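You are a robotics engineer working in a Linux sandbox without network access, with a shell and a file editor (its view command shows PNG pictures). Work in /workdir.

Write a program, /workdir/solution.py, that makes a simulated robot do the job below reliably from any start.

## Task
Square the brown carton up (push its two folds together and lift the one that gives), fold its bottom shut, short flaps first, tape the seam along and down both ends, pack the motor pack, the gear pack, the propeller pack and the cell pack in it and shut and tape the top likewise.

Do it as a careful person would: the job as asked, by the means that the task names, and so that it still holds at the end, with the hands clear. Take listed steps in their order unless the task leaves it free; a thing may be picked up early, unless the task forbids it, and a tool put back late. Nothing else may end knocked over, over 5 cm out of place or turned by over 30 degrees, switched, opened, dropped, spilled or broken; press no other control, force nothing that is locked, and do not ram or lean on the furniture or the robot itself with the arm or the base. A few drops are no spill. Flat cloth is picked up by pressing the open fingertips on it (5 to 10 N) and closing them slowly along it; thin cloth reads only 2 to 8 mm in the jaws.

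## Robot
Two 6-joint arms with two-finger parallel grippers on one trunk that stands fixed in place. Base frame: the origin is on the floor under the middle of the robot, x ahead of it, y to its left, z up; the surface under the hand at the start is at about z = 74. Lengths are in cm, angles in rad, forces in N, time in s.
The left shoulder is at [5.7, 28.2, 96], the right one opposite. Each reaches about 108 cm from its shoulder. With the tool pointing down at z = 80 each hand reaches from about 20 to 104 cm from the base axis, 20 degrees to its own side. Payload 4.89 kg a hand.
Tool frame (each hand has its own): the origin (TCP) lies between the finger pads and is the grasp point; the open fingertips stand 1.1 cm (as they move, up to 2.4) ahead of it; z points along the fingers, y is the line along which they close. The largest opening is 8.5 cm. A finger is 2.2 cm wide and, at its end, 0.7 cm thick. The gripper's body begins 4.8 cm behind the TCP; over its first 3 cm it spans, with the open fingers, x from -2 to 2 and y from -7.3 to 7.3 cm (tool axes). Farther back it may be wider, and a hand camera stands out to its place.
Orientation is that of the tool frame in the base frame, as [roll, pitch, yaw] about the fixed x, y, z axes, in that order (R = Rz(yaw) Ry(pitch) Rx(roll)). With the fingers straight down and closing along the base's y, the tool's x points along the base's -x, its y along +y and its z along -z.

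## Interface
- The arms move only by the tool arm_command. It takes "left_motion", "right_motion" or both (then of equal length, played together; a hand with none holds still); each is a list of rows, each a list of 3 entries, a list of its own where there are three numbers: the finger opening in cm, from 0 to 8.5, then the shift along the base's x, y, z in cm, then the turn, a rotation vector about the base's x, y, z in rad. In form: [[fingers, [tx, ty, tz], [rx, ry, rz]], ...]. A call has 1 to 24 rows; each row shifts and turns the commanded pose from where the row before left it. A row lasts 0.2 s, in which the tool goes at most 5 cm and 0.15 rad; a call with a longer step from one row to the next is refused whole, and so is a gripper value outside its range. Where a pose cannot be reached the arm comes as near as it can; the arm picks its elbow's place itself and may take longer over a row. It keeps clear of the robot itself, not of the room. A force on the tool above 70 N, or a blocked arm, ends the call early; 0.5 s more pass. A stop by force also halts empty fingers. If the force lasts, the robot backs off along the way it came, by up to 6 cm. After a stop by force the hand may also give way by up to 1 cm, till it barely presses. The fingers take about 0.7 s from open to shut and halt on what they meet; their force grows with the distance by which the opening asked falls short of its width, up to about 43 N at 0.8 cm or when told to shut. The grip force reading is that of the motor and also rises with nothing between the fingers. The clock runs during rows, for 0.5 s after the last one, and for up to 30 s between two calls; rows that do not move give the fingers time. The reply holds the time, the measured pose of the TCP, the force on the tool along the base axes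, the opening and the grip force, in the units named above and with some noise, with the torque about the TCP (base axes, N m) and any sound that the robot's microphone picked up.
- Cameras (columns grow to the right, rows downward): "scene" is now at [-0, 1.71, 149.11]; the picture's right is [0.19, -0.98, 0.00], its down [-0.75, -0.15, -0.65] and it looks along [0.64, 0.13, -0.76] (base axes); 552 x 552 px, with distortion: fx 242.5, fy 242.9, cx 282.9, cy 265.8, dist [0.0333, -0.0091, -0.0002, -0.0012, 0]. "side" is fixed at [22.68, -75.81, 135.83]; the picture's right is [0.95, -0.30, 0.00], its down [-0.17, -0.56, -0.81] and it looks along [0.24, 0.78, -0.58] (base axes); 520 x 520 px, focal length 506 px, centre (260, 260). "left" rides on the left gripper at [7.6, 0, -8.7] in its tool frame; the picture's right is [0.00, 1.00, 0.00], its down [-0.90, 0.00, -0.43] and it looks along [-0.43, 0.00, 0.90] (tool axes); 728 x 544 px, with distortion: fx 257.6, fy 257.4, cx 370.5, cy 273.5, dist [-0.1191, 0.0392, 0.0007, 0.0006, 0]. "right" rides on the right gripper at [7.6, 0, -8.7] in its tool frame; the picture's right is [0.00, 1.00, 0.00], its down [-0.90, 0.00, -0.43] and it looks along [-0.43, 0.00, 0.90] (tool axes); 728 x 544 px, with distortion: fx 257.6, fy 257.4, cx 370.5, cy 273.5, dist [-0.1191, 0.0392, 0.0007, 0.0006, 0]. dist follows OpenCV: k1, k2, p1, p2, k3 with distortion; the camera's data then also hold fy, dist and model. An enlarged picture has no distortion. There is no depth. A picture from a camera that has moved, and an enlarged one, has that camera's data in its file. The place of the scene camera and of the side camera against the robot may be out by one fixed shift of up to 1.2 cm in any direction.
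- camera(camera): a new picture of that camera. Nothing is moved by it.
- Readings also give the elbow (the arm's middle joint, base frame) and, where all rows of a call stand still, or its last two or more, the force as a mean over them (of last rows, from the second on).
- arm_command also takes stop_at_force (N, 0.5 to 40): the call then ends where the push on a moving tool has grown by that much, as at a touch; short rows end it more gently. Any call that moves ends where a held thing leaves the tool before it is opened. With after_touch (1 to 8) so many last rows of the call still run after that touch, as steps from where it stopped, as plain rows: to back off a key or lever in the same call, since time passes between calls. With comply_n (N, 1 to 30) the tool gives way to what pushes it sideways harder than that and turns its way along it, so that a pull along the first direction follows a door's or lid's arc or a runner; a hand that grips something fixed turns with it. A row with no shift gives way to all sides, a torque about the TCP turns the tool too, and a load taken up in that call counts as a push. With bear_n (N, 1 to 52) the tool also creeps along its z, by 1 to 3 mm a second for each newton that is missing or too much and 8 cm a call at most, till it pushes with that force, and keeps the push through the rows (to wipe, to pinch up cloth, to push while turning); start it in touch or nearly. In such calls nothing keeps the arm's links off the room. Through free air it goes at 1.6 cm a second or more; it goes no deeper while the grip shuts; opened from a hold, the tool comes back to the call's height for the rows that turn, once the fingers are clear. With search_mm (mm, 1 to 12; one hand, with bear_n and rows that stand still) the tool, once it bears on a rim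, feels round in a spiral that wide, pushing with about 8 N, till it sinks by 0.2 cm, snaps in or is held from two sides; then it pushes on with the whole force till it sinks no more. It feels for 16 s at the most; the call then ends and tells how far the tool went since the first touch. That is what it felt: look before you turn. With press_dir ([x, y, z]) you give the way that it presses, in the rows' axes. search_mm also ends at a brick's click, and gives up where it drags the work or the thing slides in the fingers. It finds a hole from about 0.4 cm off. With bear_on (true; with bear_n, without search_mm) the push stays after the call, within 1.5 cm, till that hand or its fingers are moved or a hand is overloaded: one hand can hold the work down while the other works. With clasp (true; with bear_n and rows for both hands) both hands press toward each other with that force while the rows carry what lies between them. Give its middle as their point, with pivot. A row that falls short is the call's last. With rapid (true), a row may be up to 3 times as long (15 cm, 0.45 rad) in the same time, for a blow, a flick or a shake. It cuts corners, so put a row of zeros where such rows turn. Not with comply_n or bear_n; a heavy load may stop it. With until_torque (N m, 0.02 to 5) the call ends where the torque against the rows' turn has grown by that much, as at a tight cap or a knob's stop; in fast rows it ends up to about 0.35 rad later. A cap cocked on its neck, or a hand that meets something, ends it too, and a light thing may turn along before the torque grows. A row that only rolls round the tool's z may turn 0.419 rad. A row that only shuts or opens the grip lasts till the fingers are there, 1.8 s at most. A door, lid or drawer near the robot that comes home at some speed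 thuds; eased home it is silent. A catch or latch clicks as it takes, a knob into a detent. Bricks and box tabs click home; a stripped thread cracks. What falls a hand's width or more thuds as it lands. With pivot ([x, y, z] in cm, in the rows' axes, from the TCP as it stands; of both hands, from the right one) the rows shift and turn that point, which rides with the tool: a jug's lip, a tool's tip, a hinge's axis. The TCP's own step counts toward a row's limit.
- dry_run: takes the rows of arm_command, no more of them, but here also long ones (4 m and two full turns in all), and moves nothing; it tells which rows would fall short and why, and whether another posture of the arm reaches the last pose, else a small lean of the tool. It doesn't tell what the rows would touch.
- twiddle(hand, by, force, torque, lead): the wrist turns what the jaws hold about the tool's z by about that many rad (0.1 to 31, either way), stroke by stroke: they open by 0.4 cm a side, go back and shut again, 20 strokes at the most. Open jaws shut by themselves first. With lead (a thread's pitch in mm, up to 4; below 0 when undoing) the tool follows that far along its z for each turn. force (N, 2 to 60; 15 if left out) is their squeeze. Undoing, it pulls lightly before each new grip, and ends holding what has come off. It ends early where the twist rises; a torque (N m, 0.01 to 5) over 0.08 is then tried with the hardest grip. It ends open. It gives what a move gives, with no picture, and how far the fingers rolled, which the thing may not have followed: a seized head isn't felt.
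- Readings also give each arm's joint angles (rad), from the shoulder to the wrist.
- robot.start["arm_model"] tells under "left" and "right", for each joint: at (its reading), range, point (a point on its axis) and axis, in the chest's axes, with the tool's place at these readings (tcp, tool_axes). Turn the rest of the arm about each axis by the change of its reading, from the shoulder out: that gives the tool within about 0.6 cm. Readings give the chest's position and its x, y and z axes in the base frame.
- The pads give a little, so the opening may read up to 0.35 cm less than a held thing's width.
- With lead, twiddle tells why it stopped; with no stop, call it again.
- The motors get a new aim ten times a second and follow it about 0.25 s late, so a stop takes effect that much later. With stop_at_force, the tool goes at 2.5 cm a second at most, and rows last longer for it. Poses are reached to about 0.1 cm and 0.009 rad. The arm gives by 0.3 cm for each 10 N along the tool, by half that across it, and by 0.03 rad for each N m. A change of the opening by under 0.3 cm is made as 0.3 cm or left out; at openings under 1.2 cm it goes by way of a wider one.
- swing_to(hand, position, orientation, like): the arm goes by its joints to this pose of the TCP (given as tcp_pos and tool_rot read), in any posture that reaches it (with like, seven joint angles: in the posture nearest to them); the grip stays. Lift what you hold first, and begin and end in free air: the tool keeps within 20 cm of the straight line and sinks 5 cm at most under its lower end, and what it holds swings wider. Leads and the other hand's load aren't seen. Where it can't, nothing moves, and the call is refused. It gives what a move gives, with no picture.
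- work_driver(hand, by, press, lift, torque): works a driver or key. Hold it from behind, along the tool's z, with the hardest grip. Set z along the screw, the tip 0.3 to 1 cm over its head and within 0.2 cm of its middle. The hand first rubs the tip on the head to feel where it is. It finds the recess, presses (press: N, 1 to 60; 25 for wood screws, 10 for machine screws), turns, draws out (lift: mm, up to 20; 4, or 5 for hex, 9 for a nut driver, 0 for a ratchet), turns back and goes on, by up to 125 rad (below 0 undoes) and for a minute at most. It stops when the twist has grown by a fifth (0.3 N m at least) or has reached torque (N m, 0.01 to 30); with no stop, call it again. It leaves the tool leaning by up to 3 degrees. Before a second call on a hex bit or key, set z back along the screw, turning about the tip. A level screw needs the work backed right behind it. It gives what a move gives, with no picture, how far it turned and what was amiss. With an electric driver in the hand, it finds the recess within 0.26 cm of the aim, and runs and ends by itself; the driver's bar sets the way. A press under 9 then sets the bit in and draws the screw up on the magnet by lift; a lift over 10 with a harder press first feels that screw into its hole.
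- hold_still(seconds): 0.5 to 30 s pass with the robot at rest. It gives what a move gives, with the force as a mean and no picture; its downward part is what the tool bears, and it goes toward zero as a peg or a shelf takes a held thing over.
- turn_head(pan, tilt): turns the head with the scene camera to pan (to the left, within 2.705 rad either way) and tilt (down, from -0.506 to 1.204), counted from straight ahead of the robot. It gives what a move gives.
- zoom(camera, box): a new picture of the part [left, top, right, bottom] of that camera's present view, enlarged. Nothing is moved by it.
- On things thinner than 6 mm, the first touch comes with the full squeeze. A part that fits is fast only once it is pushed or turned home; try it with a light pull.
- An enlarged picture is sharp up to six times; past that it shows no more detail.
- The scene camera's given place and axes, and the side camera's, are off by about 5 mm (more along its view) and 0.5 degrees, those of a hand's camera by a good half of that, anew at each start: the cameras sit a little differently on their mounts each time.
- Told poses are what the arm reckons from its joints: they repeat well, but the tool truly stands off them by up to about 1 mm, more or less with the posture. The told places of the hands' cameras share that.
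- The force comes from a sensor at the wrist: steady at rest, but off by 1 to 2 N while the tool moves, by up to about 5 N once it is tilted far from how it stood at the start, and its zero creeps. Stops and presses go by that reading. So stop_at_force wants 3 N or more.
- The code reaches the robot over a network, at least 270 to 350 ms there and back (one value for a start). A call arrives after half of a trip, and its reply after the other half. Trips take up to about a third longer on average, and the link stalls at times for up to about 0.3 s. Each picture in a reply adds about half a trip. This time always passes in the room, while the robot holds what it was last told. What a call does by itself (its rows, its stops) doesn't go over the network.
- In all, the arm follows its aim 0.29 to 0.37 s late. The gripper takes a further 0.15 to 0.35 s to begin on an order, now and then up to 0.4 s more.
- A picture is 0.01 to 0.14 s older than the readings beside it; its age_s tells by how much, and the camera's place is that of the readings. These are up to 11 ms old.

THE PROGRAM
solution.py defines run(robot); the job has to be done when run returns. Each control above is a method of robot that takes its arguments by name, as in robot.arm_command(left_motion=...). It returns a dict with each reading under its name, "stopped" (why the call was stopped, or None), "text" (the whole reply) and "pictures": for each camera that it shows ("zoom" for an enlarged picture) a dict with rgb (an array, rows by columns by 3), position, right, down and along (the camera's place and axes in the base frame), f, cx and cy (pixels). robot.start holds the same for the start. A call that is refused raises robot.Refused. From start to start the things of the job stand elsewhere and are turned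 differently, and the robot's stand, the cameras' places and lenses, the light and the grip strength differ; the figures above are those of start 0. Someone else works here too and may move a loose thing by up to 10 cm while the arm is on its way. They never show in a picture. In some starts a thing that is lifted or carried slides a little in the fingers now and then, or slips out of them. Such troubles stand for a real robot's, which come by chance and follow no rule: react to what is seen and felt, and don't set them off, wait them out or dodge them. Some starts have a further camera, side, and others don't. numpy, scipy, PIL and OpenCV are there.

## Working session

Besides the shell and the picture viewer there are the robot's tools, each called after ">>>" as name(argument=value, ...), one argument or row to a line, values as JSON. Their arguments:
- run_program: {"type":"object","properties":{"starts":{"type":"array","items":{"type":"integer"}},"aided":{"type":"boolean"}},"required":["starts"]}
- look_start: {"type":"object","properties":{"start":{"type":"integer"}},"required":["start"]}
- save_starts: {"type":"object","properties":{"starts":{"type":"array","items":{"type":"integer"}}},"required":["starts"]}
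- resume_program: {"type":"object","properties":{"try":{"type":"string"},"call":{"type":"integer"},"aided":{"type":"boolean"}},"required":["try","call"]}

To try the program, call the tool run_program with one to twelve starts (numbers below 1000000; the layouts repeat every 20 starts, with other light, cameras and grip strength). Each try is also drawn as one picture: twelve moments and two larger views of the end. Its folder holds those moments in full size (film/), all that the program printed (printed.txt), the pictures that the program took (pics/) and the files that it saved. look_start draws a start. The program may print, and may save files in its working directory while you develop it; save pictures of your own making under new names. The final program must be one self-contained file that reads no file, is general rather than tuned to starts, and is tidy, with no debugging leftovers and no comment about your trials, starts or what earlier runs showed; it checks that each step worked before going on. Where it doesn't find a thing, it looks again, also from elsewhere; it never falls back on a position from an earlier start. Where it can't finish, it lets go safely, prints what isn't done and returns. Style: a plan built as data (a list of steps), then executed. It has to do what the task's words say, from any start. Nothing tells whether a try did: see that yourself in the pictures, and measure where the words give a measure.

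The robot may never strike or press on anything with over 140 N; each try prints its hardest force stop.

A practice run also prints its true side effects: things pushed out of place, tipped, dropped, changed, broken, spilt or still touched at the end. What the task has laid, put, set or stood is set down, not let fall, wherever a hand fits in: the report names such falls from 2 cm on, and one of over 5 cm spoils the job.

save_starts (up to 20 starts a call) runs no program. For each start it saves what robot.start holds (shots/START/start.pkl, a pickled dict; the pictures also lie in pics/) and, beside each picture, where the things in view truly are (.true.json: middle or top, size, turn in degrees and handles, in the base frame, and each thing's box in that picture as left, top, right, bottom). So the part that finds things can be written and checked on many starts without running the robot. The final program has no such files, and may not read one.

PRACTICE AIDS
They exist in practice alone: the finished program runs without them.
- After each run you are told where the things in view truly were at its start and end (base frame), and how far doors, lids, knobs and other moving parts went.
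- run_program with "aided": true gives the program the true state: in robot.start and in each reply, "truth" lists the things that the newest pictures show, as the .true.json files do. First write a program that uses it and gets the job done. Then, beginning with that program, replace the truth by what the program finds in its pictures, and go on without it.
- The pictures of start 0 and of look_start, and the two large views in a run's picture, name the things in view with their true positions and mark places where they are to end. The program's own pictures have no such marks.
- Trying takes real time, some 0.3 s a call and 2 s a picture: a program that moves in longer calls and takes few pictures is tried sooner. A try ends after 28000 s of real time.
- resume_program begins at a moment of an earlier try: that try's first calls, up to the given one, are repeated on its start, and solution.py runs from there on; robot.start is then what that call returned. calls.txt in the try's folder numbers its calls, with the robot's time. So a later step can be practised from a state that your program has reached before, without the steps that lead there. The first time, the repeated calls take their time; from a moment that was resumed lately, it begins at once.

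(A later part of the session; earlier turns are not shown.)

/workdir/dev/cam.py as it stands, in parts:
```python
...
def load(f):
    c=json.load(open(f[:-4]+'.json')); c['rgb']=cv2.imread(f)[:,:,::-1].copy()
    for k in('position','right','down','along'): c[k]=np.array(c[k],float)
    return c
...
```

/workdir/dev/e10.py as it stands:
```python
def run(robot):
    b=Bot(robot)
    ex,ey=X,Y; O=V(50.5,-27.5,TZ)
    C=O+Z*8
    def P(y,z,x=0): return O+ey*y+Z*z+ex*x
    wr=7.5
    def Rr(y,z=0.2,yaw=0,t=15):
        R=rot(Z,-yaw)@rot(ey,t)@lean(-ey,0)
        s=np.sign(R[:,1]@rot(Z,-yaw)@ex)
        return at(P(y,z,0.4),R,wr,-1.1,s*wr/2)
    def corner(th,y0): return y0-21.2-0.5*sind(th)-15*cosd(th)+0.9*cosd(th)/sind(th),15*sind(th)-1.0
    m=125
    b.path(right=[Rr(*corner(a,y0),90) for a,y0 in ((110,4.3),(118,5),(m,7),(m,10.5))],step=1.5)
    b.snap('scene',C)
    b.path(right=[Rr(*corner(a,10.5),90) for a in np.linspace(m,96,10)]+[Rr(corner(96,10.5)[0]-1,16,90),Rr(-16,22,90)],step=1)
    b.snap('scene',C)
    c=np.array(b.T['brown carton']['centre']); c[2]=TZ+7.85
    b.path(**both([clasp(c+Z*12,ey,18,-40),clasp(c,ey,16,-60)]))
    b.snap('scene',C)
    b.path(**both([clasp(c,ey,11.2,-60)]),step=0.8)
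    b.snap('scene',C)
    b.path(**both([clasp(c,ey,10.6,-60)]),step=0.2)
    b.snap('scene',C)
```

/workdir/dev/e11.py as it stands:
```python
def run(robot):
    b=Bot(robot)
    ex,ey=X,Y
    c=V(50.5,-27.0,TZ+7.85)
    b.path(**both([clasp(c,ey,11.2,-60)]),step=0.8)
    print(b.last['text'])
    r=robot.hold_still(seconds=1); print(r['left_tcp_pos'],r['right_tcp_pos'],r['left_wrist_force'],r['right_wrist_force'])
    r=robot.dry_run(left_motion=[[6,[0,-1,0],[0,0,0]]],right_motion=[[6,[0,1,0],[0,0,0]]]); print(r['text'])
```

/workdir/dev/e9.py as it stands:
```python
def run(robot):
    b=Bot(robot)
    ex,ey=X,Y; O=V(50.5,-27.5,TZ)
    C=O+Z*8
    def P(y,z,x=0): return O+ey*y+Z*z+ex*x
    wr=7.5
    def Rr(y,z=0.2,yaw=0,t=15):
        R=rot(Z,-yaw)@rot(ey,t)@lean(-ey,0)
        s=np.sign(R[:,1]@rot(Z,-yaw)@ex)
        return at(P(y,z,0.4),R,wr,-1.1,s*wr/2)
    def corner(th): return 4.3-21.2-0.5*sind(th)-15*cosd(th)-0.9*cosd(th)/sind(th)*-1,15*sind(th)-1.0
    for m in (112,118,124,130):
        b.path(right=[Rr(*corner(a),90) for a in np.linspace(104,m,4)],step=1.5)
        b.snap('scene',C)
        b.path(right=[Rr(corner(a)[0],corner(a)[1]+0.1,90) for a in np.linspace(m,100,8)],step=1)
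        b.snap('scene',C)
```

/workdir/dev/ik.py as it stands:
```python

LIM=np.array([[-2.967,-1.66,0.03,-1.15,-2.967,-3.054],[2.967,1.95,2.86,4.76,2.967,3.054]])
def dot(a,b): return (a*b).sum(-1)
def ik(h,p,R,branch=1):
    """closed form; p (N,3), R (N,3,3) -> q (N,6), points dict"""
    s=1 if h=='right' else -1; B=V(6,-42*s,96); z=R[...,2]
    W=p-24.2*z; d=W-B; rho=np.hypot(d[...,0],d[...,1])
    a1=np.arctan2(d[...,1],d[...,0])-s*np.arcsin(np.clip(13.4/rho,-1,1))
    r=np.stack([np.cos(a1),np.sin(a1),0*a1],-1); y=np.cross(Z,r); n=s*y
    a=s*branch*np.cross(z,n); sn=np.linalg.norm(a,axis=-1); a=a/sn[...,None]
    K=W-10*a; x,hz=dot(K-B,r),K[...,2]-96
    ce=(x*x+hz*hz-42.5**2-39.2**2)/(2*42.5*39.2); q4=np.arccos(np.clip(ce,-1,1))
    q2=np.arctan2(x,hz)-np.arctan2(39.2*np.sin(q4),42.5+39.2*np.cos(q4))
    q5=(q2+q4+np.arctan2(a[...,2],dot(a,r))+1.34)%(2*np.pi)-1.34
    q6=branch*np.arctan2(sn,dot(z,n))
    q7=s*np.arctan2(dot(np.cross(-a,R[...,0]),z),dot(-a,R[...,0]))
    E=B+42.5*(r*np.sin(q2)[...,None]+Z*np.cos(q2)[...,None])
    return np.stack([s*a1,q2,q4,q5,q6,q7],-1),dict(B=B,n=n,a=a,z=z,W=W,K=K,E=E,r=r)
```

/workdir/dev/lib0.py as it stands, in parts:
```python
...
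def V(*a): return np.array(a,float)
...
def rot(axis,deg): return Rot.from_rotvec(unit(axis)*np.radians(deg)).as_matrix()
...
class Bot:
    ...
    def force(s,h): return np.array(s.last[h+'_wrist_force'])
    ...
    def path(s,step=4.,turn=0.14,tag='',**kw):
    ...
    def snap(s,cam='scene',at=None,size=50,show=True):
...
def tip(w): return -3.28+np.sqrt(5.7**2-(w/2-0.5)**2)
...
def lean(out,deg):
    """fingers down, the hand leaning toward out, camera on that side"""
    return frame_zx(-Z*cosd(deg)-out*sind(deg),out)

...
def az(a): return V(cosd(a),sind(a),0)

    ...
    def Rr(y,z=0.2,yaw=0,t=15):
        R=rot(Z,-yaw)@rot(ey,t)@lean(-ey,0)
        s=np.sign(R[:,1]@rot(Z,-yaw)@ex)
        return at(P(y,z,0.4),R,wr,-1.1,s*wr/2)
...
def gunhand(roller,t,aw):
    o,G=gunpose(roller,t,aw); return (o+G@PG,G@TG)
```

View /workdir/pics/m.png

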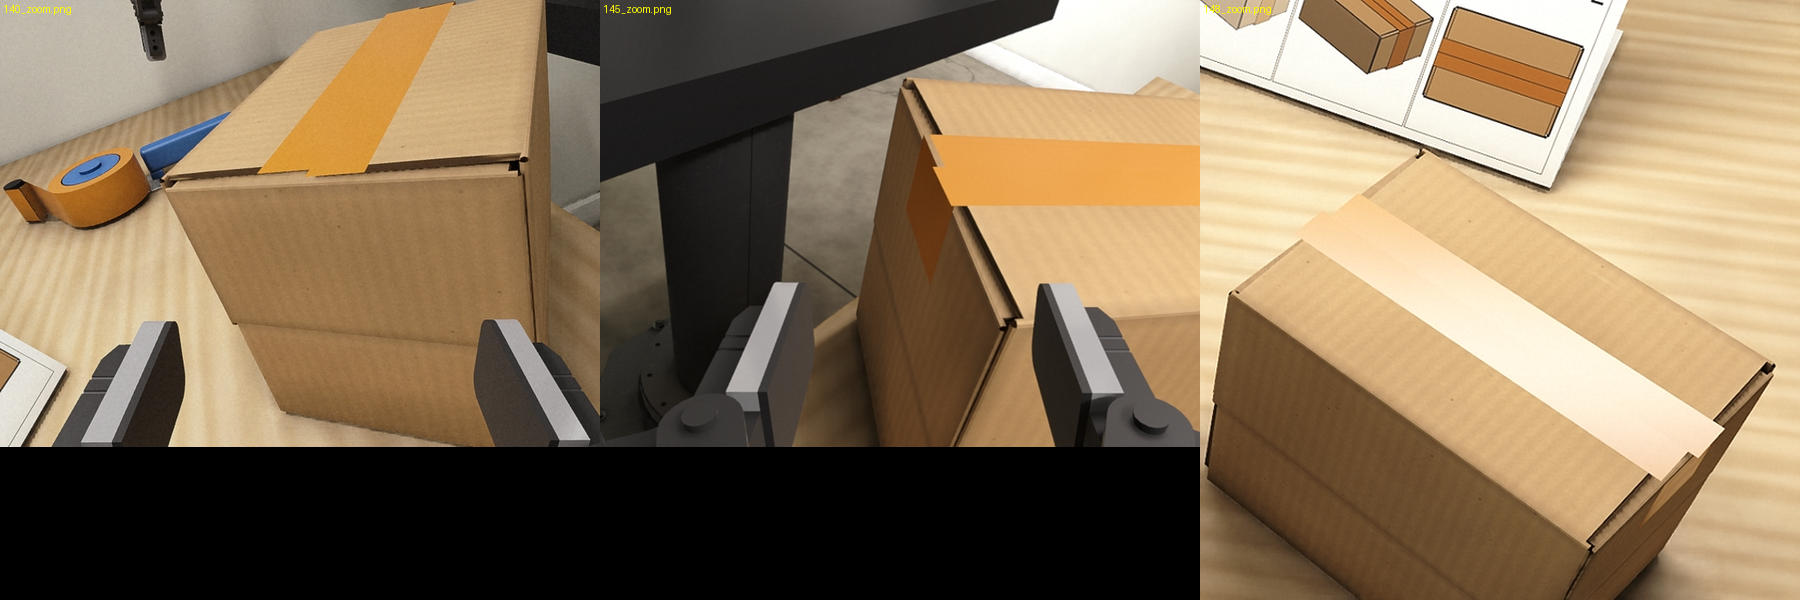

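```bash
cd /workdir/dev; grep -l gunhand e*.py; grep -l gunpose e*.py; cat > e28.py <<'E'
def run(robot):
    b=Bot(robot); b.grip['right']=0; b.grip['left']=7
    u=az(50.9); v=np.cross(Z,u); C=V(50.85,-16.6,90.9); t=-u
    P=lambda s,z,aw,dv=0:gunhand(C+u*s+Z*z+v*dv,t,aw)
    b.cmd['right']=P(11.7,-5,95)
    f0=V(-0.4,1.8,-3.6); b.quiet=True
    def mv(s,z,aw,step=0.5):
        b.path(right=[P(s,z,aw)],step=step,turn=0.06); d=b.force('right')-f0; l=b.force('left'); print((s,z,aw),np.array([d@u,d@v,d[2]]),np.array([l@u,l@v,l[2]])); return 'rip' in b.last['text'].replace('grip','')
    for s in (11.3,11.0,10.7,10.4):
        mv(s,-5.5,95)
        if mv(s,-2,95): break
        mv(s+0.8,-2,95); mv(s+0.8,-5.5,95)
    b.snap('scene',C+Z*5,50)
E
cat lib0.py e28.py > ../solution.py; grep -n -A12 'gunhand\|gunpose' e9.py e10.py e11.py | head -60
```

```text
e21.py
e22.py
e23.py
e24.py
e25.py
e26.py
e27.py
e3.py
```

>>> resume_program(
  try="runs/030_start10",
  call=62,
  aided=true,
)

```text
start 10: the program ran to its end; ended at 152 s after 12 calls; force stops 0; side effects: kit carton back bottom is still touched; kit carton front bottom is still touched; kit gun is still touched; picture: runs/035_start10/film.png
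truly, at the start (base frame, cm): brown carton middle [52.4, -9.2, 74.2], turned -82.0 degrees; motor pack middle [52.7, 19.3, 75.9], turned 49.0 degrees; brown carton inside top [48.5, -9.7, 81.8], turned -82.0 degrees; gear pack middle [59.5, 13.4, 75.7], turned 49.0 degrees; propeller pack middle [60.6, 28.4, 75.6], turned 49.0 degrees; cell pack middle [67.4, 22.5, 76.0], turned 49.0 degrees; packing tray middle [60.0, 20.9, 74.7], turned -41.0 degrees; brown carton back wall middle [54.4, -24.1, 75.1], turned to 178.0 degrees (shut 90.0, open 0.0); brown carton back top flap middle [62.7, -22.9, 75.1], turned to 0.0 degrees (shut 90.0, open 0.0); brown carton back bottom flap middle [46.1, -25.2, 75.1], turned to 0.0 degrees (shut 90.0, open 0.0); brown carton front top flap middle [60.7, -8.1, 74.2], turned to 0.0 degrees (shut 90.0, open 0.0); brown carton left wall middle [52.0, -6.2, 74.8], turned to 2.0 degrees (shut 90.0, open 0.0); brown carton left top flap middle [59.9, -5.1, 74.8], turned to 0.0 degrees (shut 90.0, open 0.0); brown carton front bottom flap middle [44.1, -10.4, 74.2], turned to 0.0 degrees (shut 90.0, open 0.0); brown carton left bottom flap middle [44.1, -7.3, 74.8], turned to 0.0 degrees (shut 90.0, open 0.0)
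truly, at the end (base frame, cm): brown carton middle [44.8, -11.7, 86.2], turned -129.0 degrees; motor pack middle [52.7, 19.3, 75.9], turned 49.0 degrees; brown carton inside top [50.8, -16.5, 90.1], turned -129.0 degrees; gear pack middle [59.5, 13.4, 75.7], turned 49.0 degrees; propeller pack middle [60.6, 28.4, 75.6], turned 49.0 degrees; cell pack middle [67.4, 22.5, 76.0], turned 49.0 degrees; brown carton right bottom flap middle [46.4, -22.2, 90.3], turned to 90.0 degrees (shut 90.0, open 0.0); brown carton front bottom flap middle [47.8, -14.1, 90.7], turned to 90.3 degrees (shut 90.0, open 0.0); brown carton back bottom flap middle [53.4, -19.4, 90.7], turned to 90.3 degrees (shut 90.0, open 0.0); brown carton right wall middle [43.9, -25.0, 86.1], turned to 87.6 degrees (shut 90.0, open 0.0); blue tape gun middle [62.0, -3.1, 102.4], turned -118.0 degrees; brown carton back wall middle [56.4, -21.7, 86.1], turned to 92.4 degrees (shut 90.0, open 0.0); brown carton left bottom flap middle [54.8, -11.3, 90.3], turned to 90.0 degrees (shut 90.0, open 0.0); brown carton right top flap middle [43.9, -25.0, 78.1], turned to -0.0 degrees (shut 90.0, open 0.0); brown carton front top flap middle [44.9, -11.7, 77.8], turned to 1.7 degrees (shut 90.0, open 0.0); brown carton left wall middle [57.3, -8.4, 86.2], turned to 87.6 degrees (shut 90.0, open 0.0)
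truly, parts that move: brown carton back wall turns from 90 (shut) to 0 (open) degrees: 178 at the start, 92.4 to 178 on the way, 92.4 at the end; brown carton back top flap turns from 90 (shut) to 0 (open) degrees: 0 at the start, 0 to 0 on the way, 0 at the end; brown carton back bottom flap turns from 90 (shut) to 0 (open) degrees: 0 at the start, 0 to 90.3 on the way, 90.3 at the end; brown carton front top flap turns from 90 (shut) to 0 (open) degrees: 0 at the start, 0 to 1.8 on the way, 1.7 at the end; brown carton left wall turns from 90 (shut) to 0 (open) degrees: 2 at the start, 2 to 87.6 on the way, 87.6 at the end; brown carton left top flap turns from 90 (shut) to 0 (open) degrees: 0 at the start, 0 to 0 on the way, 0 at the end; brown carton front bottom flap turns from 90 (shut) to 0 (open) degrees: 0 at the start, 0 to 90.3 on the way, 90.3 at the end; brown carton left bottom flap turns from 90 (shut) to 0 (open) degrees: 0 at the start, 0 to 90 on the way, 90 at the end
(11.3, -5.5, 95) [4.74 0.5  0.7 ] [ 0.93  1.4  10.2 ]
(11.3, -2, 95) [ 2.98  0.62 -0.2 ] [ 1.41  1.28 10.2 ]
(12.100000000000001, -2, 95) [-0.34  0.11  0.  ] [0.96 1.04 9.9 ]
(12.100000000000001, -5.5, 95) [0.9  0.48 0.4 ] [ 1.12  1.16 10.2 ]
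(11.0, -5.5, 95) [ 4.58  1.02 -0.5 ] [0.68 1.07 9.8 ]
(11.0, -2, 95) [ 4.41  0.75 -0.5 ] [ 0.29  0.75 10.1 ]
(11.8, -2, 95) [0.28 0.61 0.3 ] [ 0.97  1.18 10.4 ]
(11.8, -5.5, 95) [0.59 0.86 1.3 ] [ 0.87  0.83 10.  ]
(10.7, -5.5, 95) [ 5.98  0.73 -0.1 ] [0.01 0.78 9.9 ]
    heard: rip
(10.7, -2, 95) [ 4.06  0.72 -0.5 ] [-0.44  0.54 10.  ]
   T brown[44.8, -11.7, 86.2] -129 90 blue [62.0, -3.1, 102.4] -117 89 bbf=90 bw=92 fbf=90 ftf=2 lbf=90 lw=88 rbf=90 rtf=-0 rw=88
```

```bash
cd /workdir; cat dev/topdown.py; cat dev/cam.py; python3 - <<'E'
import json,numpy as np,glob
for s in range(20):
    T={}
    for f in glob.glob(f'shots/{s}/pics/*.true.json'):
        d=json.load(open(f)); L=d if isinstance(d,list) else d.get('things',d)
        for t in L: T[t['name']]=t
    c=T['brown carton']; a=np.radians(c['yaw']+180); O=np.array(c['centre'][:2])-7.5*np.array([np.cos(a),np.sin(a)])
    g=lambda k:(T[k]['centre'][:2],T[k]['yaw']) if k in T else None
    print(s,O.round(0),c['yaw']+180,'tray',g('packing tray'),'gun',g('blue tape gun'),'leaf',g('carton leaflet'))
print(T['packing tray'])
E
```

```text
import json,numpy as np,cv2,glob,pickle
from cam import *
tiles=[]
S=2.6
for n in range(20):
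    f=glob.glob(f'../shots/{n}/pics/*scene.png')[0]; c=load(f)
    xs=np.arange(105,-5,-1/S); ys=np.arange(65,-85,-1/S)
    Pg=np.stack(np.meshgrid(xs,ys,indexing='ij')+[np.full((len(xs),len(ys)),74.)],-1) if False else np.dstack([*np.meshgrid(xs,ys,indexing='ij'),np.full((len(xs),len(ys)),74.)])
    uv=proj(c,Pg.reshape(-1,3)).reshape(len(xs),len(ys),2).astype(np.float32)
    im=cv2.remap(c['rgb'],uv[...,0],uv[...,1],cv2.INTER_LINEAR)
    px=lambda p:(int((65-p[1])*S),int((105-p[0])*S))
    for y in(42,-42):
        cv2.circle(im,px((6,y)),5,(255,0,0),-1); cv2.circle(im,px((6,y)),int(32*S),(255,0,0),1)
    seen={}
    for tf in glob.glob(f'../shots/{n}/pics/*.true.json'):
        T=json.load(open(tf)); T=T if isinstance(T,list) else T.get('things',T)
        for t in T: seen[t['name']]=t
    for k,t in seen.items():
        if k in('brown carton','packing tray','blue tape gun','carton leaflet'): cv2.circle(im,px(t['centre']),3,(0,255,0),-1)
    cv2.putText(im,str(n),(3,20),0,0.7,(255,255,0),2)
    tiles.append(im)
m=np.vstack([np.hstack(tiles[i:i+4]) for i in range(0,20,4)])
cv2.imwrite('../pics/m.png',m[:,:,::-1]); print(m.shape)
import json,numpy as np,cv2
def load(f):
    c=json.load(open(f[:-4]+'.json')); c['rgb']=cv2.imread(f)[:,:,::-1].copy()
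    for k in('position','right','down','along'): c[k]=np.array(c[k],float)
    return c
def proj(c,P):
    P=np.atleast_2d(P)-c['position']; z=P@c['along']; x=P@c['right']/z; y=P@c['down']/z
    if c.get('dist'):
        k1,k2,p1,p2,k3=c['dist']; r2=x*x+y*y; g=1+k1*r2+k2*r2**2+k3*r2**3
        x,y=x*g+2*p1*x*y+p2*(r2+2*x*x),y*g+p1*(r2+2*y*y)+2*p2*x*y
    return np.stack([c['cx']+c['f']*x,c['cy']+c.get('fy',c['f'])*y],-1)
def ray(c,u,v):
    if c.get('dist'):
        K=np.array([[c['f'],0,c['cx']],[0,c.get('fy',c['f']),c['cy']],[0,0,1]])
        x,y=cv2.undistortPoints(np.array([[[u,v]]],float),K,np.array(c['dist'],float))[0,0]
    else: x,y=(u-c['cx'])/c['f'],(v-c['cy'])/c.get('fy',c['f'])
    d=c['along']+x*c['right']+y*c['down']; return d/np.linalg.norm(d)
def onz(c,u,v,z):
    d=ray(c,u,v); return c['position']+d*(z-c['position'][2])/d[2]
def tri(obs):
    A=np.zeros((3,3));b=np.zeros(3)
    for c,u,v in obs:
        d=ray(c,u,v); M=np.eye(3)-np.outer(d,d); A+=M; b+=M@c['position']
    p=np.linalg.solve(A,b); return p,[float(np.linalg.norm(proj(c,p)[0]-(u,v)).round(1)) for c,u,v in obs]
0 [ 38. -19.] 61.0 tray ([54.6, 20.9], 28.0) gun None leaf ([76.3, -17.8], -92.0)
1 [48. -6.] 105.0 tray ([48.3, 31.1], 21.0) gun None leaf ([82.0, -6.5], -73.0)
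2 [ 83. -18.] 168.0 tray ([60.2, 8.8], -167.0) gun None leaf None
3 [ 51. -21.] 98.0 tray None gun None leaf None
4 [ 52. -15.] 65.0 tray ([62.9, 27.8], -132.0) gun None leaf ([84.1, -12.7], -94.0)
5 [ 47. -27.] 93.0 tray ([52.0, 10.6], -105.0) gun ([52.9, -63.1], -25.0) leaf ([82.3, -18.4], -82.0)
6 [ 59. -37.] 79.0 tray ([61.8, 4.7], -172.0) gun ([64.2, -68.9], -16.0) leaf None
7 [ 40. -28.] 90.0 tray ([50.2, 11.1], -144.0) gun ([45.6, -59.5], 0.0) leaf ([70.5, -27.5], -90.0)
8 [ 49. -21.] 89.0 tray ([59.8, 13.6], -110.0) gun None leaf ([84.1, -23.7], -96.0)
9 [ 52. -24.] 97.0 tray ([54.9, 9.6], 70.0) gun ([56.6, -63.5], 25.0) leaf ([84.0, -22.5], -91.0)
10 [ 53. -17.] 98.0 tray ([60.0, 20.9], -41.0) gun None leaf None
11 [ 53. -36.] 90.0 tray ([65.2, 6.0], 153.0) gun ([53.1, -64.8], 11.0) leaf ([75.9, -32.9], -88.0)
12 [ 53. -35.] 69.0 tray ([63.8, 5.4], 2.0) gun None leaf None
13 [ 48. -32.] 90.0 tray None gun None leaf None
14 [ 47. -29.] 97.0 tray ([53.3, 8.9], 46.0) gun None leaf None
15 [ 49. -28.] 96.0 tray ([53.9, 8.2], 81.0) gun ([65.7, -60.6], -12.0) leaf ([90.0, -18.2], -84.0)
16 [ 53. -17.] 114.0 tray ([50.6, 21.4], 69.0) gun None leaf ([88.5, -1.4], -100.0)
17 [ 50. -28.] 90.0 tray ([64.2, 13.7], -168.0) gun ([55.6, -59.4], 0.0) leaf ([80.5, -27.5], -90.0)
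18 [ 46. -25.] 92.0 tray ([45.6, 9.3], 80.0) gun ([55.0, -67.4], -6.0) leaf ([71.9, -24.2], -89.0)
19 [ 56. -17.] 108.0 tray ([52.7, 23.2], 153.0) gun None leaf ([84.2, -2.6], -94.0)
{'name': 'packing tray', 'centre': [52.7, 23.2, 74.7], 'size': [19.0, 25.0, 1.4], 'yaw': 153.0, 'tilt': 0, 'foot_top_z': [74.0, 75.4], 'box': [189, -48, 455, 209]}
```

View /workdir/pics/all0.png

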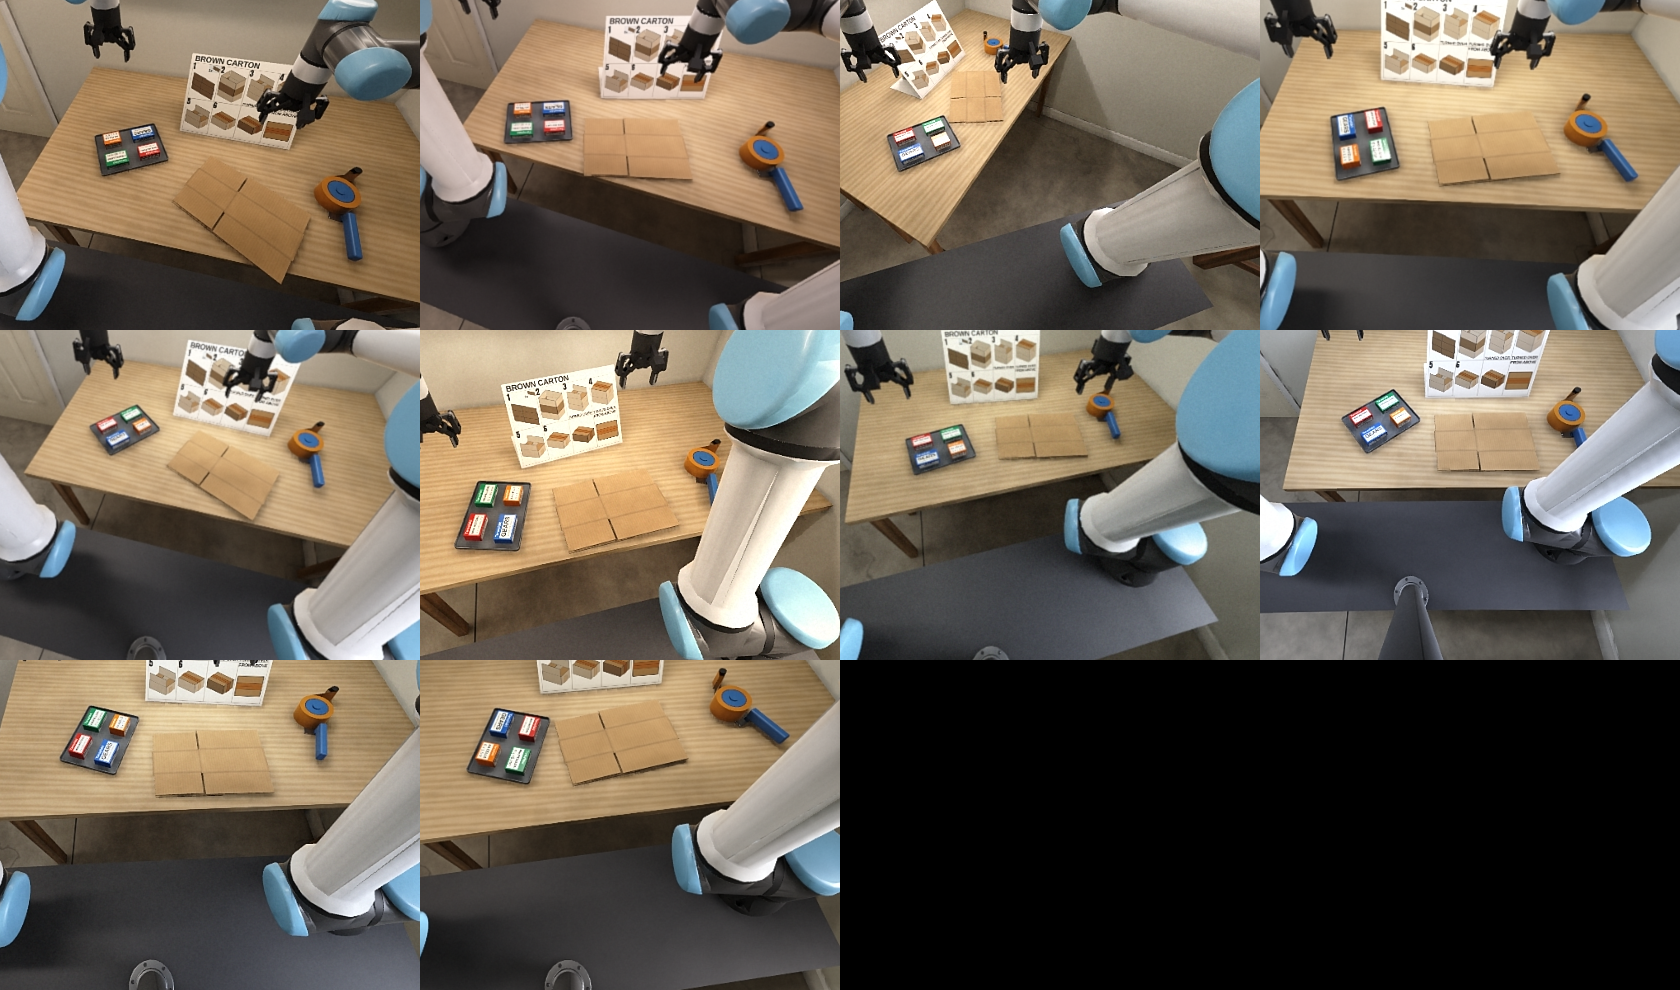

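```bash
cd /workdir/dev; cat > e29.py <<'E'
import pickle
def run(robot):
    b=Bot(robot); rng=np.random.default_rng(1); out=[]
    def rnd(h,near):
        while True:
            if near: p=V(rng.uniform(15,45),rng.uniform(-65,-5),rng.uniform(78,112))
            else: p=V(rng.uniform(35,62),rng.uniform(-35,0),rng.uniform(78,112))
            R=rot(az(rng.uniform(0,360)),rng.uniform(0,70))@lean(az(rng.uniform(-100,100)),0)
            q,_=ik(h,p[None],R[None])
            if q[0,2]>0.3 and 0.3<q[0,4]<2.8: return p,R
    for i in range(160):
        tg={'right':rnd('right',True)} if i%2 else {h:rnd(h,False) for h in H}
        rows={}
        g=float(rng.choice([0,8.5]))
        for h,(p,R) in tg.items():
            p0,R0=b.cmd[h]; rv=Rot.from_matrix(R@R0.T).as_rotvec(); rows[h+'_motion']=[[g,((p-p0)/24).tolist(),(rv/24).tolist()]]*24
        r=robot.dry_run(**rows); out.append((dict(b.cmd),tg,g,r['text']))
        if i<4: print(r.keys(),r['text'][:700])
    pickle.dump(out,open('dry.pkl','wb'))
E
cat lib0.py ik.py e29.py > ../solution.py
```

```text
(no output)
```

>>> run_program(
  starts=[10],
  aided=true,
)

```text
start 10: the program ran to its end; ended at 52 s after 160 calls; force stops 0; side effects: none; picture: runs/036_start10/film.png
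truly, at the start (base frame, cm): brown carton middle [52.4, -9.2, 74.2], turned -82.0 degrees; motor pack middle [52.7, 19.3, 75.9], turned 49.0 degrees; brown carton inside top [48.5, -9.7, 81.8], turned -82.0 degrees; gear pack middle [59.5, 13.4, 75.7], turned 49.0 degrees; propeller pack middle [60.6, 28.4, 75.6], turned 49.0 degrees; cell pack middle [67.4, 22.5, 76.0], turned 49.0 degrees; packing tray middle [60.0, 20.9, 74.7], turned -41.0 degrees; brown carton back wall middle [54.4, -24.1, 75.1], turned to 178.0 degrees (shut 90.0, open 0.0); brown carton back top flap middle [62.7, -22.9, 75.1], turned to 0.0 degrees (shut 90.0, open 0.0); brown carton back bottom flap middle [46.1, -25.2, 75.1], turned to 0.0 degrees (shut 90.0, open 0.0); brown carton front top flap middle [60.7, -8.1, 74.2], turned to 0.0 degrees (shut 90.0, open 0.0); brown carton left wall middle [52.0, -6.2, 74.8], turned to 2.0 degrees (shut 90.0, open 0.0); brown carton left top flap middle [59.9, -5.1, 74.8], turned to 0.0 degrees (shut 90.0, open 0.0); brown carton front bottom flap middle [44.1, -10.4, 74.2], turned to 0.0 degrees (shut 90.0, open 0.0); brown carton left bottom flap middle [44.1, -7.3, 74.8], turned to 0.0 degrees (shut 90.0, open 0.0)
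truly, at the end (base frame, cm): brown carton middle [52.4, -9.2, 74.2], turned -82.0 degrees; motor pack middle [52.7, 19.3, 75.9], turned 49.0 degrees; brown carton inside top [48.5, -9.7, 81.8], turned -82.0 degrees; gear pack middle [59.5, 13.4, 75.7], turned 49.0 degrees; propeller pack middle [60.6, 28.4, 75.6], turned 49.0 degrees; cell pack middle [67.4, 22.5, 76.0], turned 49.0 degrees; packing tray middle [60.0, 20.9, 74.7], turned -41.0 degrees; brown carton back wall middle [54.4, -24.1, 75.1], turned to 178.0 degrees (shut 90.0, open 0.0); brown carton back top flap middle [62.7, -22.9, 75.1], turned to 0.0 degrees (shut 90.0, open 0.0); brown carton back bottom flap middle [46.1, -25.2, 75.1], turned to 0.0 degrees (shut 90.0, open 0.0); brown carton front top flap middle [60.7, -8.1, 74.2], turned to 0.0 degrees (shut 90.0, open 0.0); brown carton left wall middle [52.0, -6.2, 74.8], turned to 2.0 degrees (shut 90.0, open 0.0); brown carton left top flap middle [59.9, -5.1, 74.8], turned to 0.0 degrees (shut 90.0, open 0.0); brown carton front bottom flap middle [44.1, -10.4, 74.2], turned to 0.0 degrees (shut 90.0, open 0.0); brown carton left bottom flap middle [44.1, -7.3, 74.8], turned to 0.0 degrees (shut 90.0, open 0.0)
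truly, parts that move: brown carton back wall turns from 90 (shut) to 0 (open) degrees: 178 at the start, 178 to 178 on the way, 178 at the end; brown carton back top flap turns from 90 (shut) to 0 (open) degrees: 0 at the start, 0 to 0 on the way, 0 at the end; brown carton back bottom flap turns from 90 (shut) to 0 (open) degrees: 0 at the start, 0 to 0 on the way, 0 at the end; brown carton front top flap turns from 90 (shut) to 0 (open) degrees: 0 at the start, 0 to 0 on the way, 0 at the end; brown carton left wall turns from 90 (shut) to 0 (open) degrees: 2 at the start, 2 to 2 on the way, 2 at the end; brown carton left top flap turns from 90 (shut) to 0 (open) degrees: 0 at the start, 0 to 0 on the way, 0 at the end; brown carton front bottom flap turns from 90 (shut) to 0 (open) degrees: 0 at the start, 0 to 0 on the way, 0 at the end; brown carton left bottom flap turns from 90 (shut) to 0 (open) degrees: 0 at the start, 0 to 0 on the way, 0 at the end
dict_keys(['stopped', 'text', 'left hand would fall short', 'truth', 'pictures']) left hand would fall short: row 21, 22, 23, 24 (row 21: joint 6 at its end (1 is at the shoulder); short by 1.1 cm and 0.105 rad; another posture of the arm reaches the last pose)
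dict_keys(['stopped', 'text', 'every row is in reach', 'truth', 'pictures']) every row is in reach
dict_keys(['stopped', 'text', 'every row is in reach', 'truth', 'pictures']) every row is in reach
dict_keys(['stopped', 'text', 'right hand would fall short', 'truth', 'pictures']) right hand would fall short: row 23, 24 (row 23: joint 6 at its end (1 is at the shoulder); short by 1.0 cm and 0.122 rad; another posture of the arm reaches the last pose)
```

```bash
cd /workdir/dev; cat > model.py <<'E'
def spheres(h,p,R,w):
    q,k=ik(h,p,R); B,n,a,z,W,K,E=(k[x] for x in 'BnazWKE')
    K0=K-12.7*n; out=[]
    def rod(name,A,C,r,m):
        for f in np.linspace(0,1,m): out.append((name,A+(C-A)*f+0*p,r))
    rod('base',B-14*Z,B+2*Z,6,4); rod('sh',B+4*n,B+15.8*n,6,3)
    rod('up',B+13.8*n,E+13.8*n,5,9); rod('el',E+2.7*n,E+14.7*n,5.5,3)
    S=13.4*n
    E0=E+0.7*n
    rod('fore',E0,K0,3.8,10); rod('w1',K0-2*n,K,4,4); rod('w2',K,W+a,4,3); rod('w3',W-2*z,W+16*z,4,5)
    T=lambda x,y,zz:p+R@V(x,y,zz)
    for s in(1,-1):
        out+=[('kn',T(0,s*5.2,-8.5),1.9),('kn',T(0,s*(w/2+1.3),-4),1.8),('tip',T(0,s*(w/2+.3),tip(w)-1.1),1.1)]
    out+=[('cam',T(8.3,0,-9.8),2.5),('blk',T(-3.6,0,-10),2.5)]
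    return q,[o[0] for o in out],np.stack([o[1] for o in out],1),np.array([o[2] for o in out])
E
cat > t4.py <<'E'
exec(open('lib0.py').read()); exec(open('ik.py').read()); exec(open('model.py').read())
import pickle,re,collections
D=pickle.load(open('../runs/036_start10/dry.pkl','rb'))
p,R=D[0][0]['right']; q,k=ik('right',p[None],R[None]); print(k, q)
print(collections.Counter(re.sub(r'[\d.]+','#',m) for d in D for m in re.findall(r'\(row \d+: ([^;]*)',d[3])))
E
python3 t4.py
```

```text
{'B': array([  6., -42.,  96.]), 'n': array([[-0.13,  0.99,  0.  ]]), 'a': array([[0.99, 0.13, 0.  ]]), 'z': array([[ 0.,  0., -1.]]), 'W': array([[ 55.65, -21.92, 127.98]]), 'K': array([[ 45.74, -23.23, 127.98]]), 'E': array([[ 10.  , -41.47, 138.31]]), 'r': array([[0.99, 0.13, 0.  ]])} [[0.13 0.1  1.74 1.84 1.57 0.13]]
Counter({'the arm would meet the other arm': 48, 'joint # at its end (# is at the shoulder)': 32, "the arm would meet the robot's body": 21})
```

```bash
cd /workdir/dev; cat > t4.py <<'E'
exec(open('lib0.py').read()); exec(open('ik.py').read()); exec(open('model.py').read())
import pickle,re,collections
D=pickle.load(open('../runs/036_start10/dry.pkl','rb'))
free=[];fs=[]
for cmd,tg,g,txt in D:
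    S={}
    for h in H:
        p0,R0=cmd[h]; p,R=tg.get(h,cmd[h]); k=np.arange(1,25)/24; rv=Rot.from_matrix(R@R0.T).as_rotvec()
        S[h]=spheres(h,p0+np.outer(k,p-p0),Rot.from_rotvec(np.outer(k,rv)).as_matrix()@R0,g if h in tg else 8.5)
    m=sorted((int(a),b) for a,b in re.findall(r'\(row (\d+): ([^;]*)',txt)); row,why=m[0] if m else (25,'ok')
    _,nm,L,r=S['left']; _,_,Rr,_=S['right']; nm=np.array(nm)
    d=np.linalg.norm(L[:,:,None]-Rr[:,None],axis=-1)-r[:,None]-r
    far=np.isin(nm,['w1','w2','w3','kn','tip','cam','blk']); near=np.isin(nm,['base','sh','up'])
    ds=np.linalg.norm(Rr[:,:,None]-Rr[:,None],axis=-1)-r[:,None]-r; ds[:,~(far[:,None]&near[None])&~(np.isin(nm,['kn','tip','cam','blk'])[:,None]&(nm=='fore')[None])]=99
    f=lambda D,i:(D[i].min().round(1),)+tuple(nm[list(np.unravel_index(D[i].argmin(),D[i].shape))])
    if row>1:
        i=d[:row-1].min((1,2)).argmin(); free.append(f(d,i)); i=ds[:row-1].min((1,2)).argmin(); fs.append(f(ds,i))
    if 'other' in why: print('O',*f(d,row-2),'|',*f(d,row-1),end=' ;  ')
    if 'body' in why: print('\nB',*f(ds,row-2),'|',*f(ds,row-1),Rr[row-1][nm=='tip'][0],S['right'][0][row-1],'lowx',Rr[row-1][far][Rr[row-1][far][:,0].argmin()],'left' in tg)
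print('\n',[tuple(map(str,x)) for x in sorted(free)[:12]]); print([tuple(map(str,x)) for x in sorted(fs)[:10]])
E
python3 t4.py
```

```text
O 0.7 w3 blk | -0.8 w3 blk ;  O -0.2 blk w3 | -1.4 blk w3 ;  O 0.3 cam kn | -0.6 kn fore ;  O 0.2 cam fore | -1.8 cam fore ;  O 2.7 el w2 | 0.2 el w2 ;  
B 11.1 cam fore | 10.2 w1 base [ 31.89 -50.25 102.1 ] [-0.81 -1.08  2.6   2.1   1.58 -1.93] lowx [  6.24 -44.14 118.1 ] False

B 13.3 cam fore | 11.8 tip sh [ 27.4  -43.55 106.96] [-0.84 -0.95  2.31  1.61  1.43 -1.97] lowx [  7.61 -45.75 128.92] False
O 1.3 kn w3 | 0.1 tip w3 ;  
B 6.3 blk sh | 5.8 blk sh [ 24.84 -19.47 104.08] [-0.78 -1.39  2.36  0.61  0.88  1.22] lowx [ -2.   -36.83 125.69] False
O 3.1 w2 w3 | -0.1 w2 w3 ;  
B 5.8 cam fore | 2.4 w1 base [ 28.1  -49.96  91.12] [-0.18 -0.47  2.81  2.61  2.32 -1.86] lowx [ 14.5  -44.83 106.56] False
O 0.4 w3 w3 | -1.0 w3 w3 ;  
B 3.5 kn sh | 1.6 kn sh [ 27.58 -38.85  96.3 ] [-0.28 -1.35  2.75  1.82  1.7   1.9 ] lowx [  2.91 -42.47 112.15] False
O 0.8 blk w2 | -0.6 blk w2 ;  
B 6.0 kn sh | 5.1 kn sh [ 21.35 -43.83  97.2 ] [-0.77 -0.96  2.51  1.55  1.57 -2.66] lowx [  8.22 -45.99 121.32] False
O 0.3 w3 w2 | -1.4 w3 w3 ;  
B 10.5 kn sh | 7.4 kn sh [ 30.35 -25.45 103.22] [-0.74 -1.14  2.51  1.45  0.85 -1.8 ] lowx [  4.97 -42.82 121.43] False
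O 1.5 w3 cam | -1.3 w3 cam ;  
B 3.8 cam fore | 3.0 w1 base [ 25.88 -43.93  91.04] [ 0.06 -0.43  2.8   2.65  2.33 -1.51] lowx [ 14.92 -28.08 106.53] False

B 1.8 w3 up | 0.5 w3 up [ 48.75 -35.39  94.09] [-0.35  0.48  2.84  4.48  1.08 -2.92] lowx [ 17.62 -47.65  95.07] True

B 4.8 w1 base | 2.8 w1 base [ 46.71 -40.87  93.18] [-0.83 -0.4   2.8   2.68  0.93  0.63] lowx [ 11.67 -50.11 106.18] False
O -1.4 w3 kn | -1.8 w3 kn ;  
B 12.2 tip sh | 10.3 tip sh [ 34.45 -44.03 104.43] [-0.88 -0.91  2.37  1.56  1.44  0.46] lowx [  8.43 -47.   126.48] False

B 5.0 w1 base | 2.2 w1 base [ 33.19 -40.74  93.45] [-0.4  -0.77  2.81  2.71  1.65 -1.55] lowx [ 10.43 -45.26 108.87] False
O 0.3 w3 kn | -0.6 w3 tip ;  
B 5.0 w1 base | 3.4 w1 base [ 48.85 -32.77  86.88] [-0.62  0.21  2.82  3.27  0.82  0.7 ] lowx [ 16.13 -50.78  98.63] False
O -3.7 kn w3 | -3.4 kn w3 ;  O -0.6 w3 cam | -3.4 w3 cam ;  O -0.4 w3 cam | -2.5 w3 cam ;  O 4.9 w3 el | 3.7 w3 el ;  O -4.4 cam w3 | -2.5 cam w3 ;  O 0.7 w3 blk | -1.0 w2 blk ;  
B 4.5 kn sh | 0.8 kn sh [ 39.04 -33.57  97.96] [-1.11 -0.96  2.67  1.28  0.81 -0.04] lowx [  6.63 -46.21 115.02] False

B 6.5 w1 base | 4.1 w1 base [ 41.82 -39.17  88.45] [-0.14  0.13  2.8   3.78  1.8  -1.6 ] lowx [ 19.58 -45.18  99.79] False
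O -1.9 cam w3 | -2.3 cam w3 ;  
B 1.4 tip sh | -0.1 tip sh [ 33.16 -47.53 103.04] [-1.52 -0.84  2.36  0.98  1.17  0.33] lowx [  5.06 -49.55 126.5 ] False

B 4.1 w1 base | 3.0 w1 base [ 41.02 -39.53  92.89] [-0.95 -0.83  2.79  2.15  0.86 -1.92] lowx [  7.78 -46.76 109.97] False
O 0.9 w2 w3 | -0.4 w3 w3 ;  
B 3.2 blk sh | 1.6 blk sh [ 15.14 -26.99  87.68] [ 0.07 -0.83  2.66  1.58  1.52 -2.98] lowx [ 11.57 -28.19 114.79] False
O -0.4 cam kn | -1.4 cam kn ;  O -0.1 kn w3 | -1.0 kn w3 ;  O 0.6 blk tip | 0.1 blk kn ;  O 1.2 blk w2 | -0.2 blk w3 ;  
B 5.9 cam sh | 3.3 cam sh [ 27.06 -29.43  87.62] [-0.68 -0.44  2.6   1.52  1.19  0.35] lowx [ 16.47 -52.17 112.56] False
O -1.0 w3 cam | -2.1 w3 cam ;  
 [('-5.1', 'w3', 'cam'), ('-4.9', 'kn', 'w3'), ('-4.4', 'cam', 'w3'), ('-3.9', 'blk', 'kn'), ('-3.4', 'kn', 'cam'), ('-2.9', 'cam', 'kn'), ('-2.4', 'w3', 'tip'), ('-2.0', 'kn', 'kn'), ('-1.9', 'cam', 'w3'), ('-1.5', 'kn', 'kn'), ('-1.4', 'w3', 'kn'), ('-1.0', 'w3', 'cam')]
[('0.8', 'cam', 'fore'), ('1.4', 'tip', 'sh'), ('1.8', 'w3', 'up'), ('2.2', 'cam', 'fore'), ('2.8', 'cam', 'fore'), ('2.8', 'cam', 'fore'), ('2.9', 'cam', 'fore'), ('2.9', 'tip', 'base'), ('3.1', 'cam', 'fore'), ('3.2', 'blk', 'sh')]
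```

```bash
cd /workdir; python3 - <<'E'
import json,glob,pickle,numpy as np
zs=set()
for s in range(20):
    for f in glob.glob(f'shots/{s}/pics/*.true.json'):
        d=json.load(open(f)); L=d if isinstance(d,list) else d.get('things',d)
        for t in L:
            if t['name'] in('packing tray','carton leaflet','brown carton','motor pack','gear pack','cell pack','propeller pack','blue tape gun'): zs.add((t['name'],tuple(t['foot_top_z']),tuple(t['size'])))
    st=pickle.load(open(f'shots/{s}/start.pkl','rb'))
    print(s,np.round(st['left_tcp_pos']),np.round(st['right_tcp_pos']),st['head pan, tilt'],np.round(st['left_joint angles'],1),np.round(st['right_joint angles'],1),list(st['pictures']))
for z in sorted(zs): print(z)
print([k for k in st]); print({k:(v if k!='rgb' else v.shape) for k,v in st['pictures']['left'].items()})
print(json.load(open('runs/034_start10/pics/140_zoom.json')))
from PIL import Image; print(Image.open('runs/034_start10/pics/140_zoom.png').size,Image.open('runs/034_start10/pics/148_zoom.png').size)
E
```

```text
0 [ 64.  27. 107.] [ 51. -23. 102.] [0.195, 0.862] [0.  0.2 0.  1.5 1.7 1.6 0. ] [0.1 0.  0.  1.9 1.9 1.6 0.1] ['scene', 'right', 'left', 'side']
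1 [ 60.  51. 107.] [ 58. -11. 100.] [0.295, 0.993] [-0.4  0.1  0.   1.6  1.7  1.6 -0.4] [0.3 0.3 0.  1.6 1.9 1.6 0.3] ['scene', 'right', 'left', 'side']
2 [ 64.  15. 105.] [ 50. -25. 107.] [-0.26, 0.895] [0.2 0.3 0.  1.4 1.8 1.6 0.2] [ 0.1 -0.1  0.   1.8  1.7  1.6  0.1] ['scene', 'right', 'left', 'side']
3 [ 55.  28. 106.] [ 61. -24.  99.] [0.047, 0.925] [0.  0.  0.  1.8 1.8 1.6 0. ] [0.1 0.2 0.  1.7 1.9 1.6 0.1] ['scene', 'right', 'left', 'side']
4 [ 59.  31. 104.] [ 64. -14.  99.] [0.234, 0.983] [-0.1  0.1  0.   1.7  1.8  1.6 -0.1] [0.2 0.4 0.  1.5 1.9 1.6 0.2] ['scene', 'right', 'left', 'side']
5 [ 59.  21. 100.] [ 68. -38. 106.] [-0.213, 0.827] [0.1 0.2 0.  1.7 1.9 1.6 0.1] [-0.1  0.3  0.   1.5  1.7  1.6 -0.1] ['scene', 'right', 'left', 'side']
6 [ 54.  13. 107.] [ 49. -45. 104.] [-0.23, 0.953] [0.3 0.1 0.  1.6 1.7 1.6 0.3] [-0.4 -0.2  0.   2.   1.8  1.6 -0.4] ['scene', 'right', 'left', 'side']
7 [ 59.  19. 103.] [ 63. -39. 105.] [-0.009, 1.152] [0.2 0.2 0.  1.6 1.8 1.6 0.2] [-0.2  0.2  0.   1.6  1.8  1.6 -0.2] ['scene', 'right', 'left', 'side']
8 [67. 26. 99.] [ 61. -24. 101.] [-0.054, 1.072] [0.  0.4 0.  1.5 1.9 1.6 0. ] [0.1 0.2 0.  1.7 1.9 1.6 0.1] ['scene', 'right', 'left', 'side']
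9 [ 58.  14. 108.] [ 57. -37. 101.] [-0.129, 1.101] [0.3 0.2 0.  1.5 1.7 1.6 0.3] [-0.2  0.1  0.   1.8  1.9  1.6 -0.2] ['scene', 'right', 'left', 'side']
10 [52. 21. 99.] [ 56. -22. 104.] [0.134, 0.911] [0.2 0.1 0.  1.9 2.  1.6 0.2] [0.1 0.1 0.  1.7 1.8 1.6 0.1] ['scene', 'right', 'left', 'side']
11 [61. 12. 99.] [ 65. -45. 108.] [-0.171, 0.731] [0.3 0.3 0.  1.6 1.9 1.6 0.3] [-0.3  0.2  0.   1.5  1.7  1.6 -0.3] ['scene', 'right', 'left', 'side']
12 [59. 14. 99.] [ 52. -36. 102.] [-0.262, 0.995] [0.3 0.3 0.  1.7 1.9 1.6 0.3] [-0.2 -0.1  0.   2.   1.9  1.6 -0.2] ['scene', 'right', 'left', 'side']
13 [ 55.  12. 105.] [ 50. -32. 102.] [-0.232, 0.881] [0.3 0.2 0.  1.6 1.8 1.6 0.3] [-0.1 -0.1  0.   2.   1.9  1.6 -0.1] ['scene', 'right', 'left', 'side']
14 [ 54.  15. 106.] [ 52. -35. 106.] [-0.197, 0.995] [0.3 0.1 0.  1.7 1.8 1.6 0.3] [-0.1 -0.1  0.   1.9  1.8  1.6 -0.1] ['scene', 'right', 'left', 'side']
15 [ 55.  10. 102.] [ 65. -39. 107.] [-0.166, 0.977] [0.3 0.2 0.  1.6 1.9 1.6 0.3] [-0.2  0.2  0.   1.5  1.7  1.6 -0.2] ['scene', 'right', 'left', 'side']
16 [60. 25. 98.] [ 60. -17. 106.] [0.115, 0.894] [0.1 0.2 0.  1.8 2.  1.6 0.1] [0.2 0.2 0.  1.5 1.8 1.6 0.2] ['scene', 'right', 'left', 'side']
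17 [ 62.  15. 104.] [ 60. -35. 107.] [0.0, 1.019] [0.2 0.3 0.  1.5 1.8 1.6 0.2] [-0.1  0.1  0.   1.7  1.8  1.6 -0.1] ['scene', 'right', 'left', 'side']
18 [61. 21. 98.] [ 61. -40. 105.] [-0.232, 0.979] [0.1 0.3 0.  1.7 2.  1.6 0.1] [-0.2  0.1  0.   1.7  1.8  1.6 -0.2] ['scene', 'right', 'left', 'side']
19 [ 68.  29. 100.] [ 60. -17. 103.] [0.068, 0.967] [-0.   0.3  0.   1.5  1.9  1.6 -0. ] [0.2 0.2 0.  1.6 1.8 1.6 0.2] ['scene', 'right', 'left', 'side']
('blue tape gun', (74.0, 79.8), (30.7, 12.5, 5.8))
('brown carton', (74.0, 74.3), (21.0, 9.1, 0.4))
('carton leaflet', (74.0, 100.5), (42.0, 19.3, 26.5))
('cell pack', (74.4, 77.6), (6.2, 5.2, 3.2))
('gear pack', (74.4, 77.0), (8.5, 5.2, 2.6))
('motor pack', (74.4, 77.4), (7.5, 4.8, 3.0))
('packing tray', (74.0, 75.4), (19.0, 25.0, 1.4))
('propeller pack', (74.4, 76.8), (8.0, 5.5, 2.4))
['stopped', 'text', 'clock', 'left_tcp_pos', 'left_tool_rot', 'left_wrist_force', 'left_wrist_torque', 'left_gripper_width', 'left_gripper_force', 'left_joint angles', 'left_elbow', 'right_tcp_pos', 'right_tool_rot', 'right_wrist_force', 'right_wrist_torque', 'right_gripper_width', 'right_gripper_force', 'right_joint angles', 'right_elbow', 'chest position', 'chest axes', 'head pan, tilt', 'pictures', 'arm_model']
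{'position': array([ 60.02,  29.32, 109.1 ]), 'right': array([-3.5e-03,  1.0e+00, -9.0e-04]), 'down': array([0.9028, 0.0036, 0.4299]), 'along': array([ 4.299e-01,  8.000e-04, -9.029e-01]), 'f': 257.6, 'cx': 370.5, 'cy': 273.5, 'fy': 257.4, 'dist': array([-0.1191,  0.0392,  0.0007,  0.0006,  0.    ]), 'model': 'radial', 'age_s': 0.043, 'rgb': (544, 728, 3)}
{'position': [60.04, 10.75, 99.53], 'right': [-0.9209, 0.2801, -0.271], 'down': [0.3775, 0.4678, -0.7991], 'along': [-0.097, -0.8382, -0.5366], 'f': 634.7, 'cx': 384.2, 'cy': 285.0, 'age_s': 0.126}
(728, 543) (552, 552)
```

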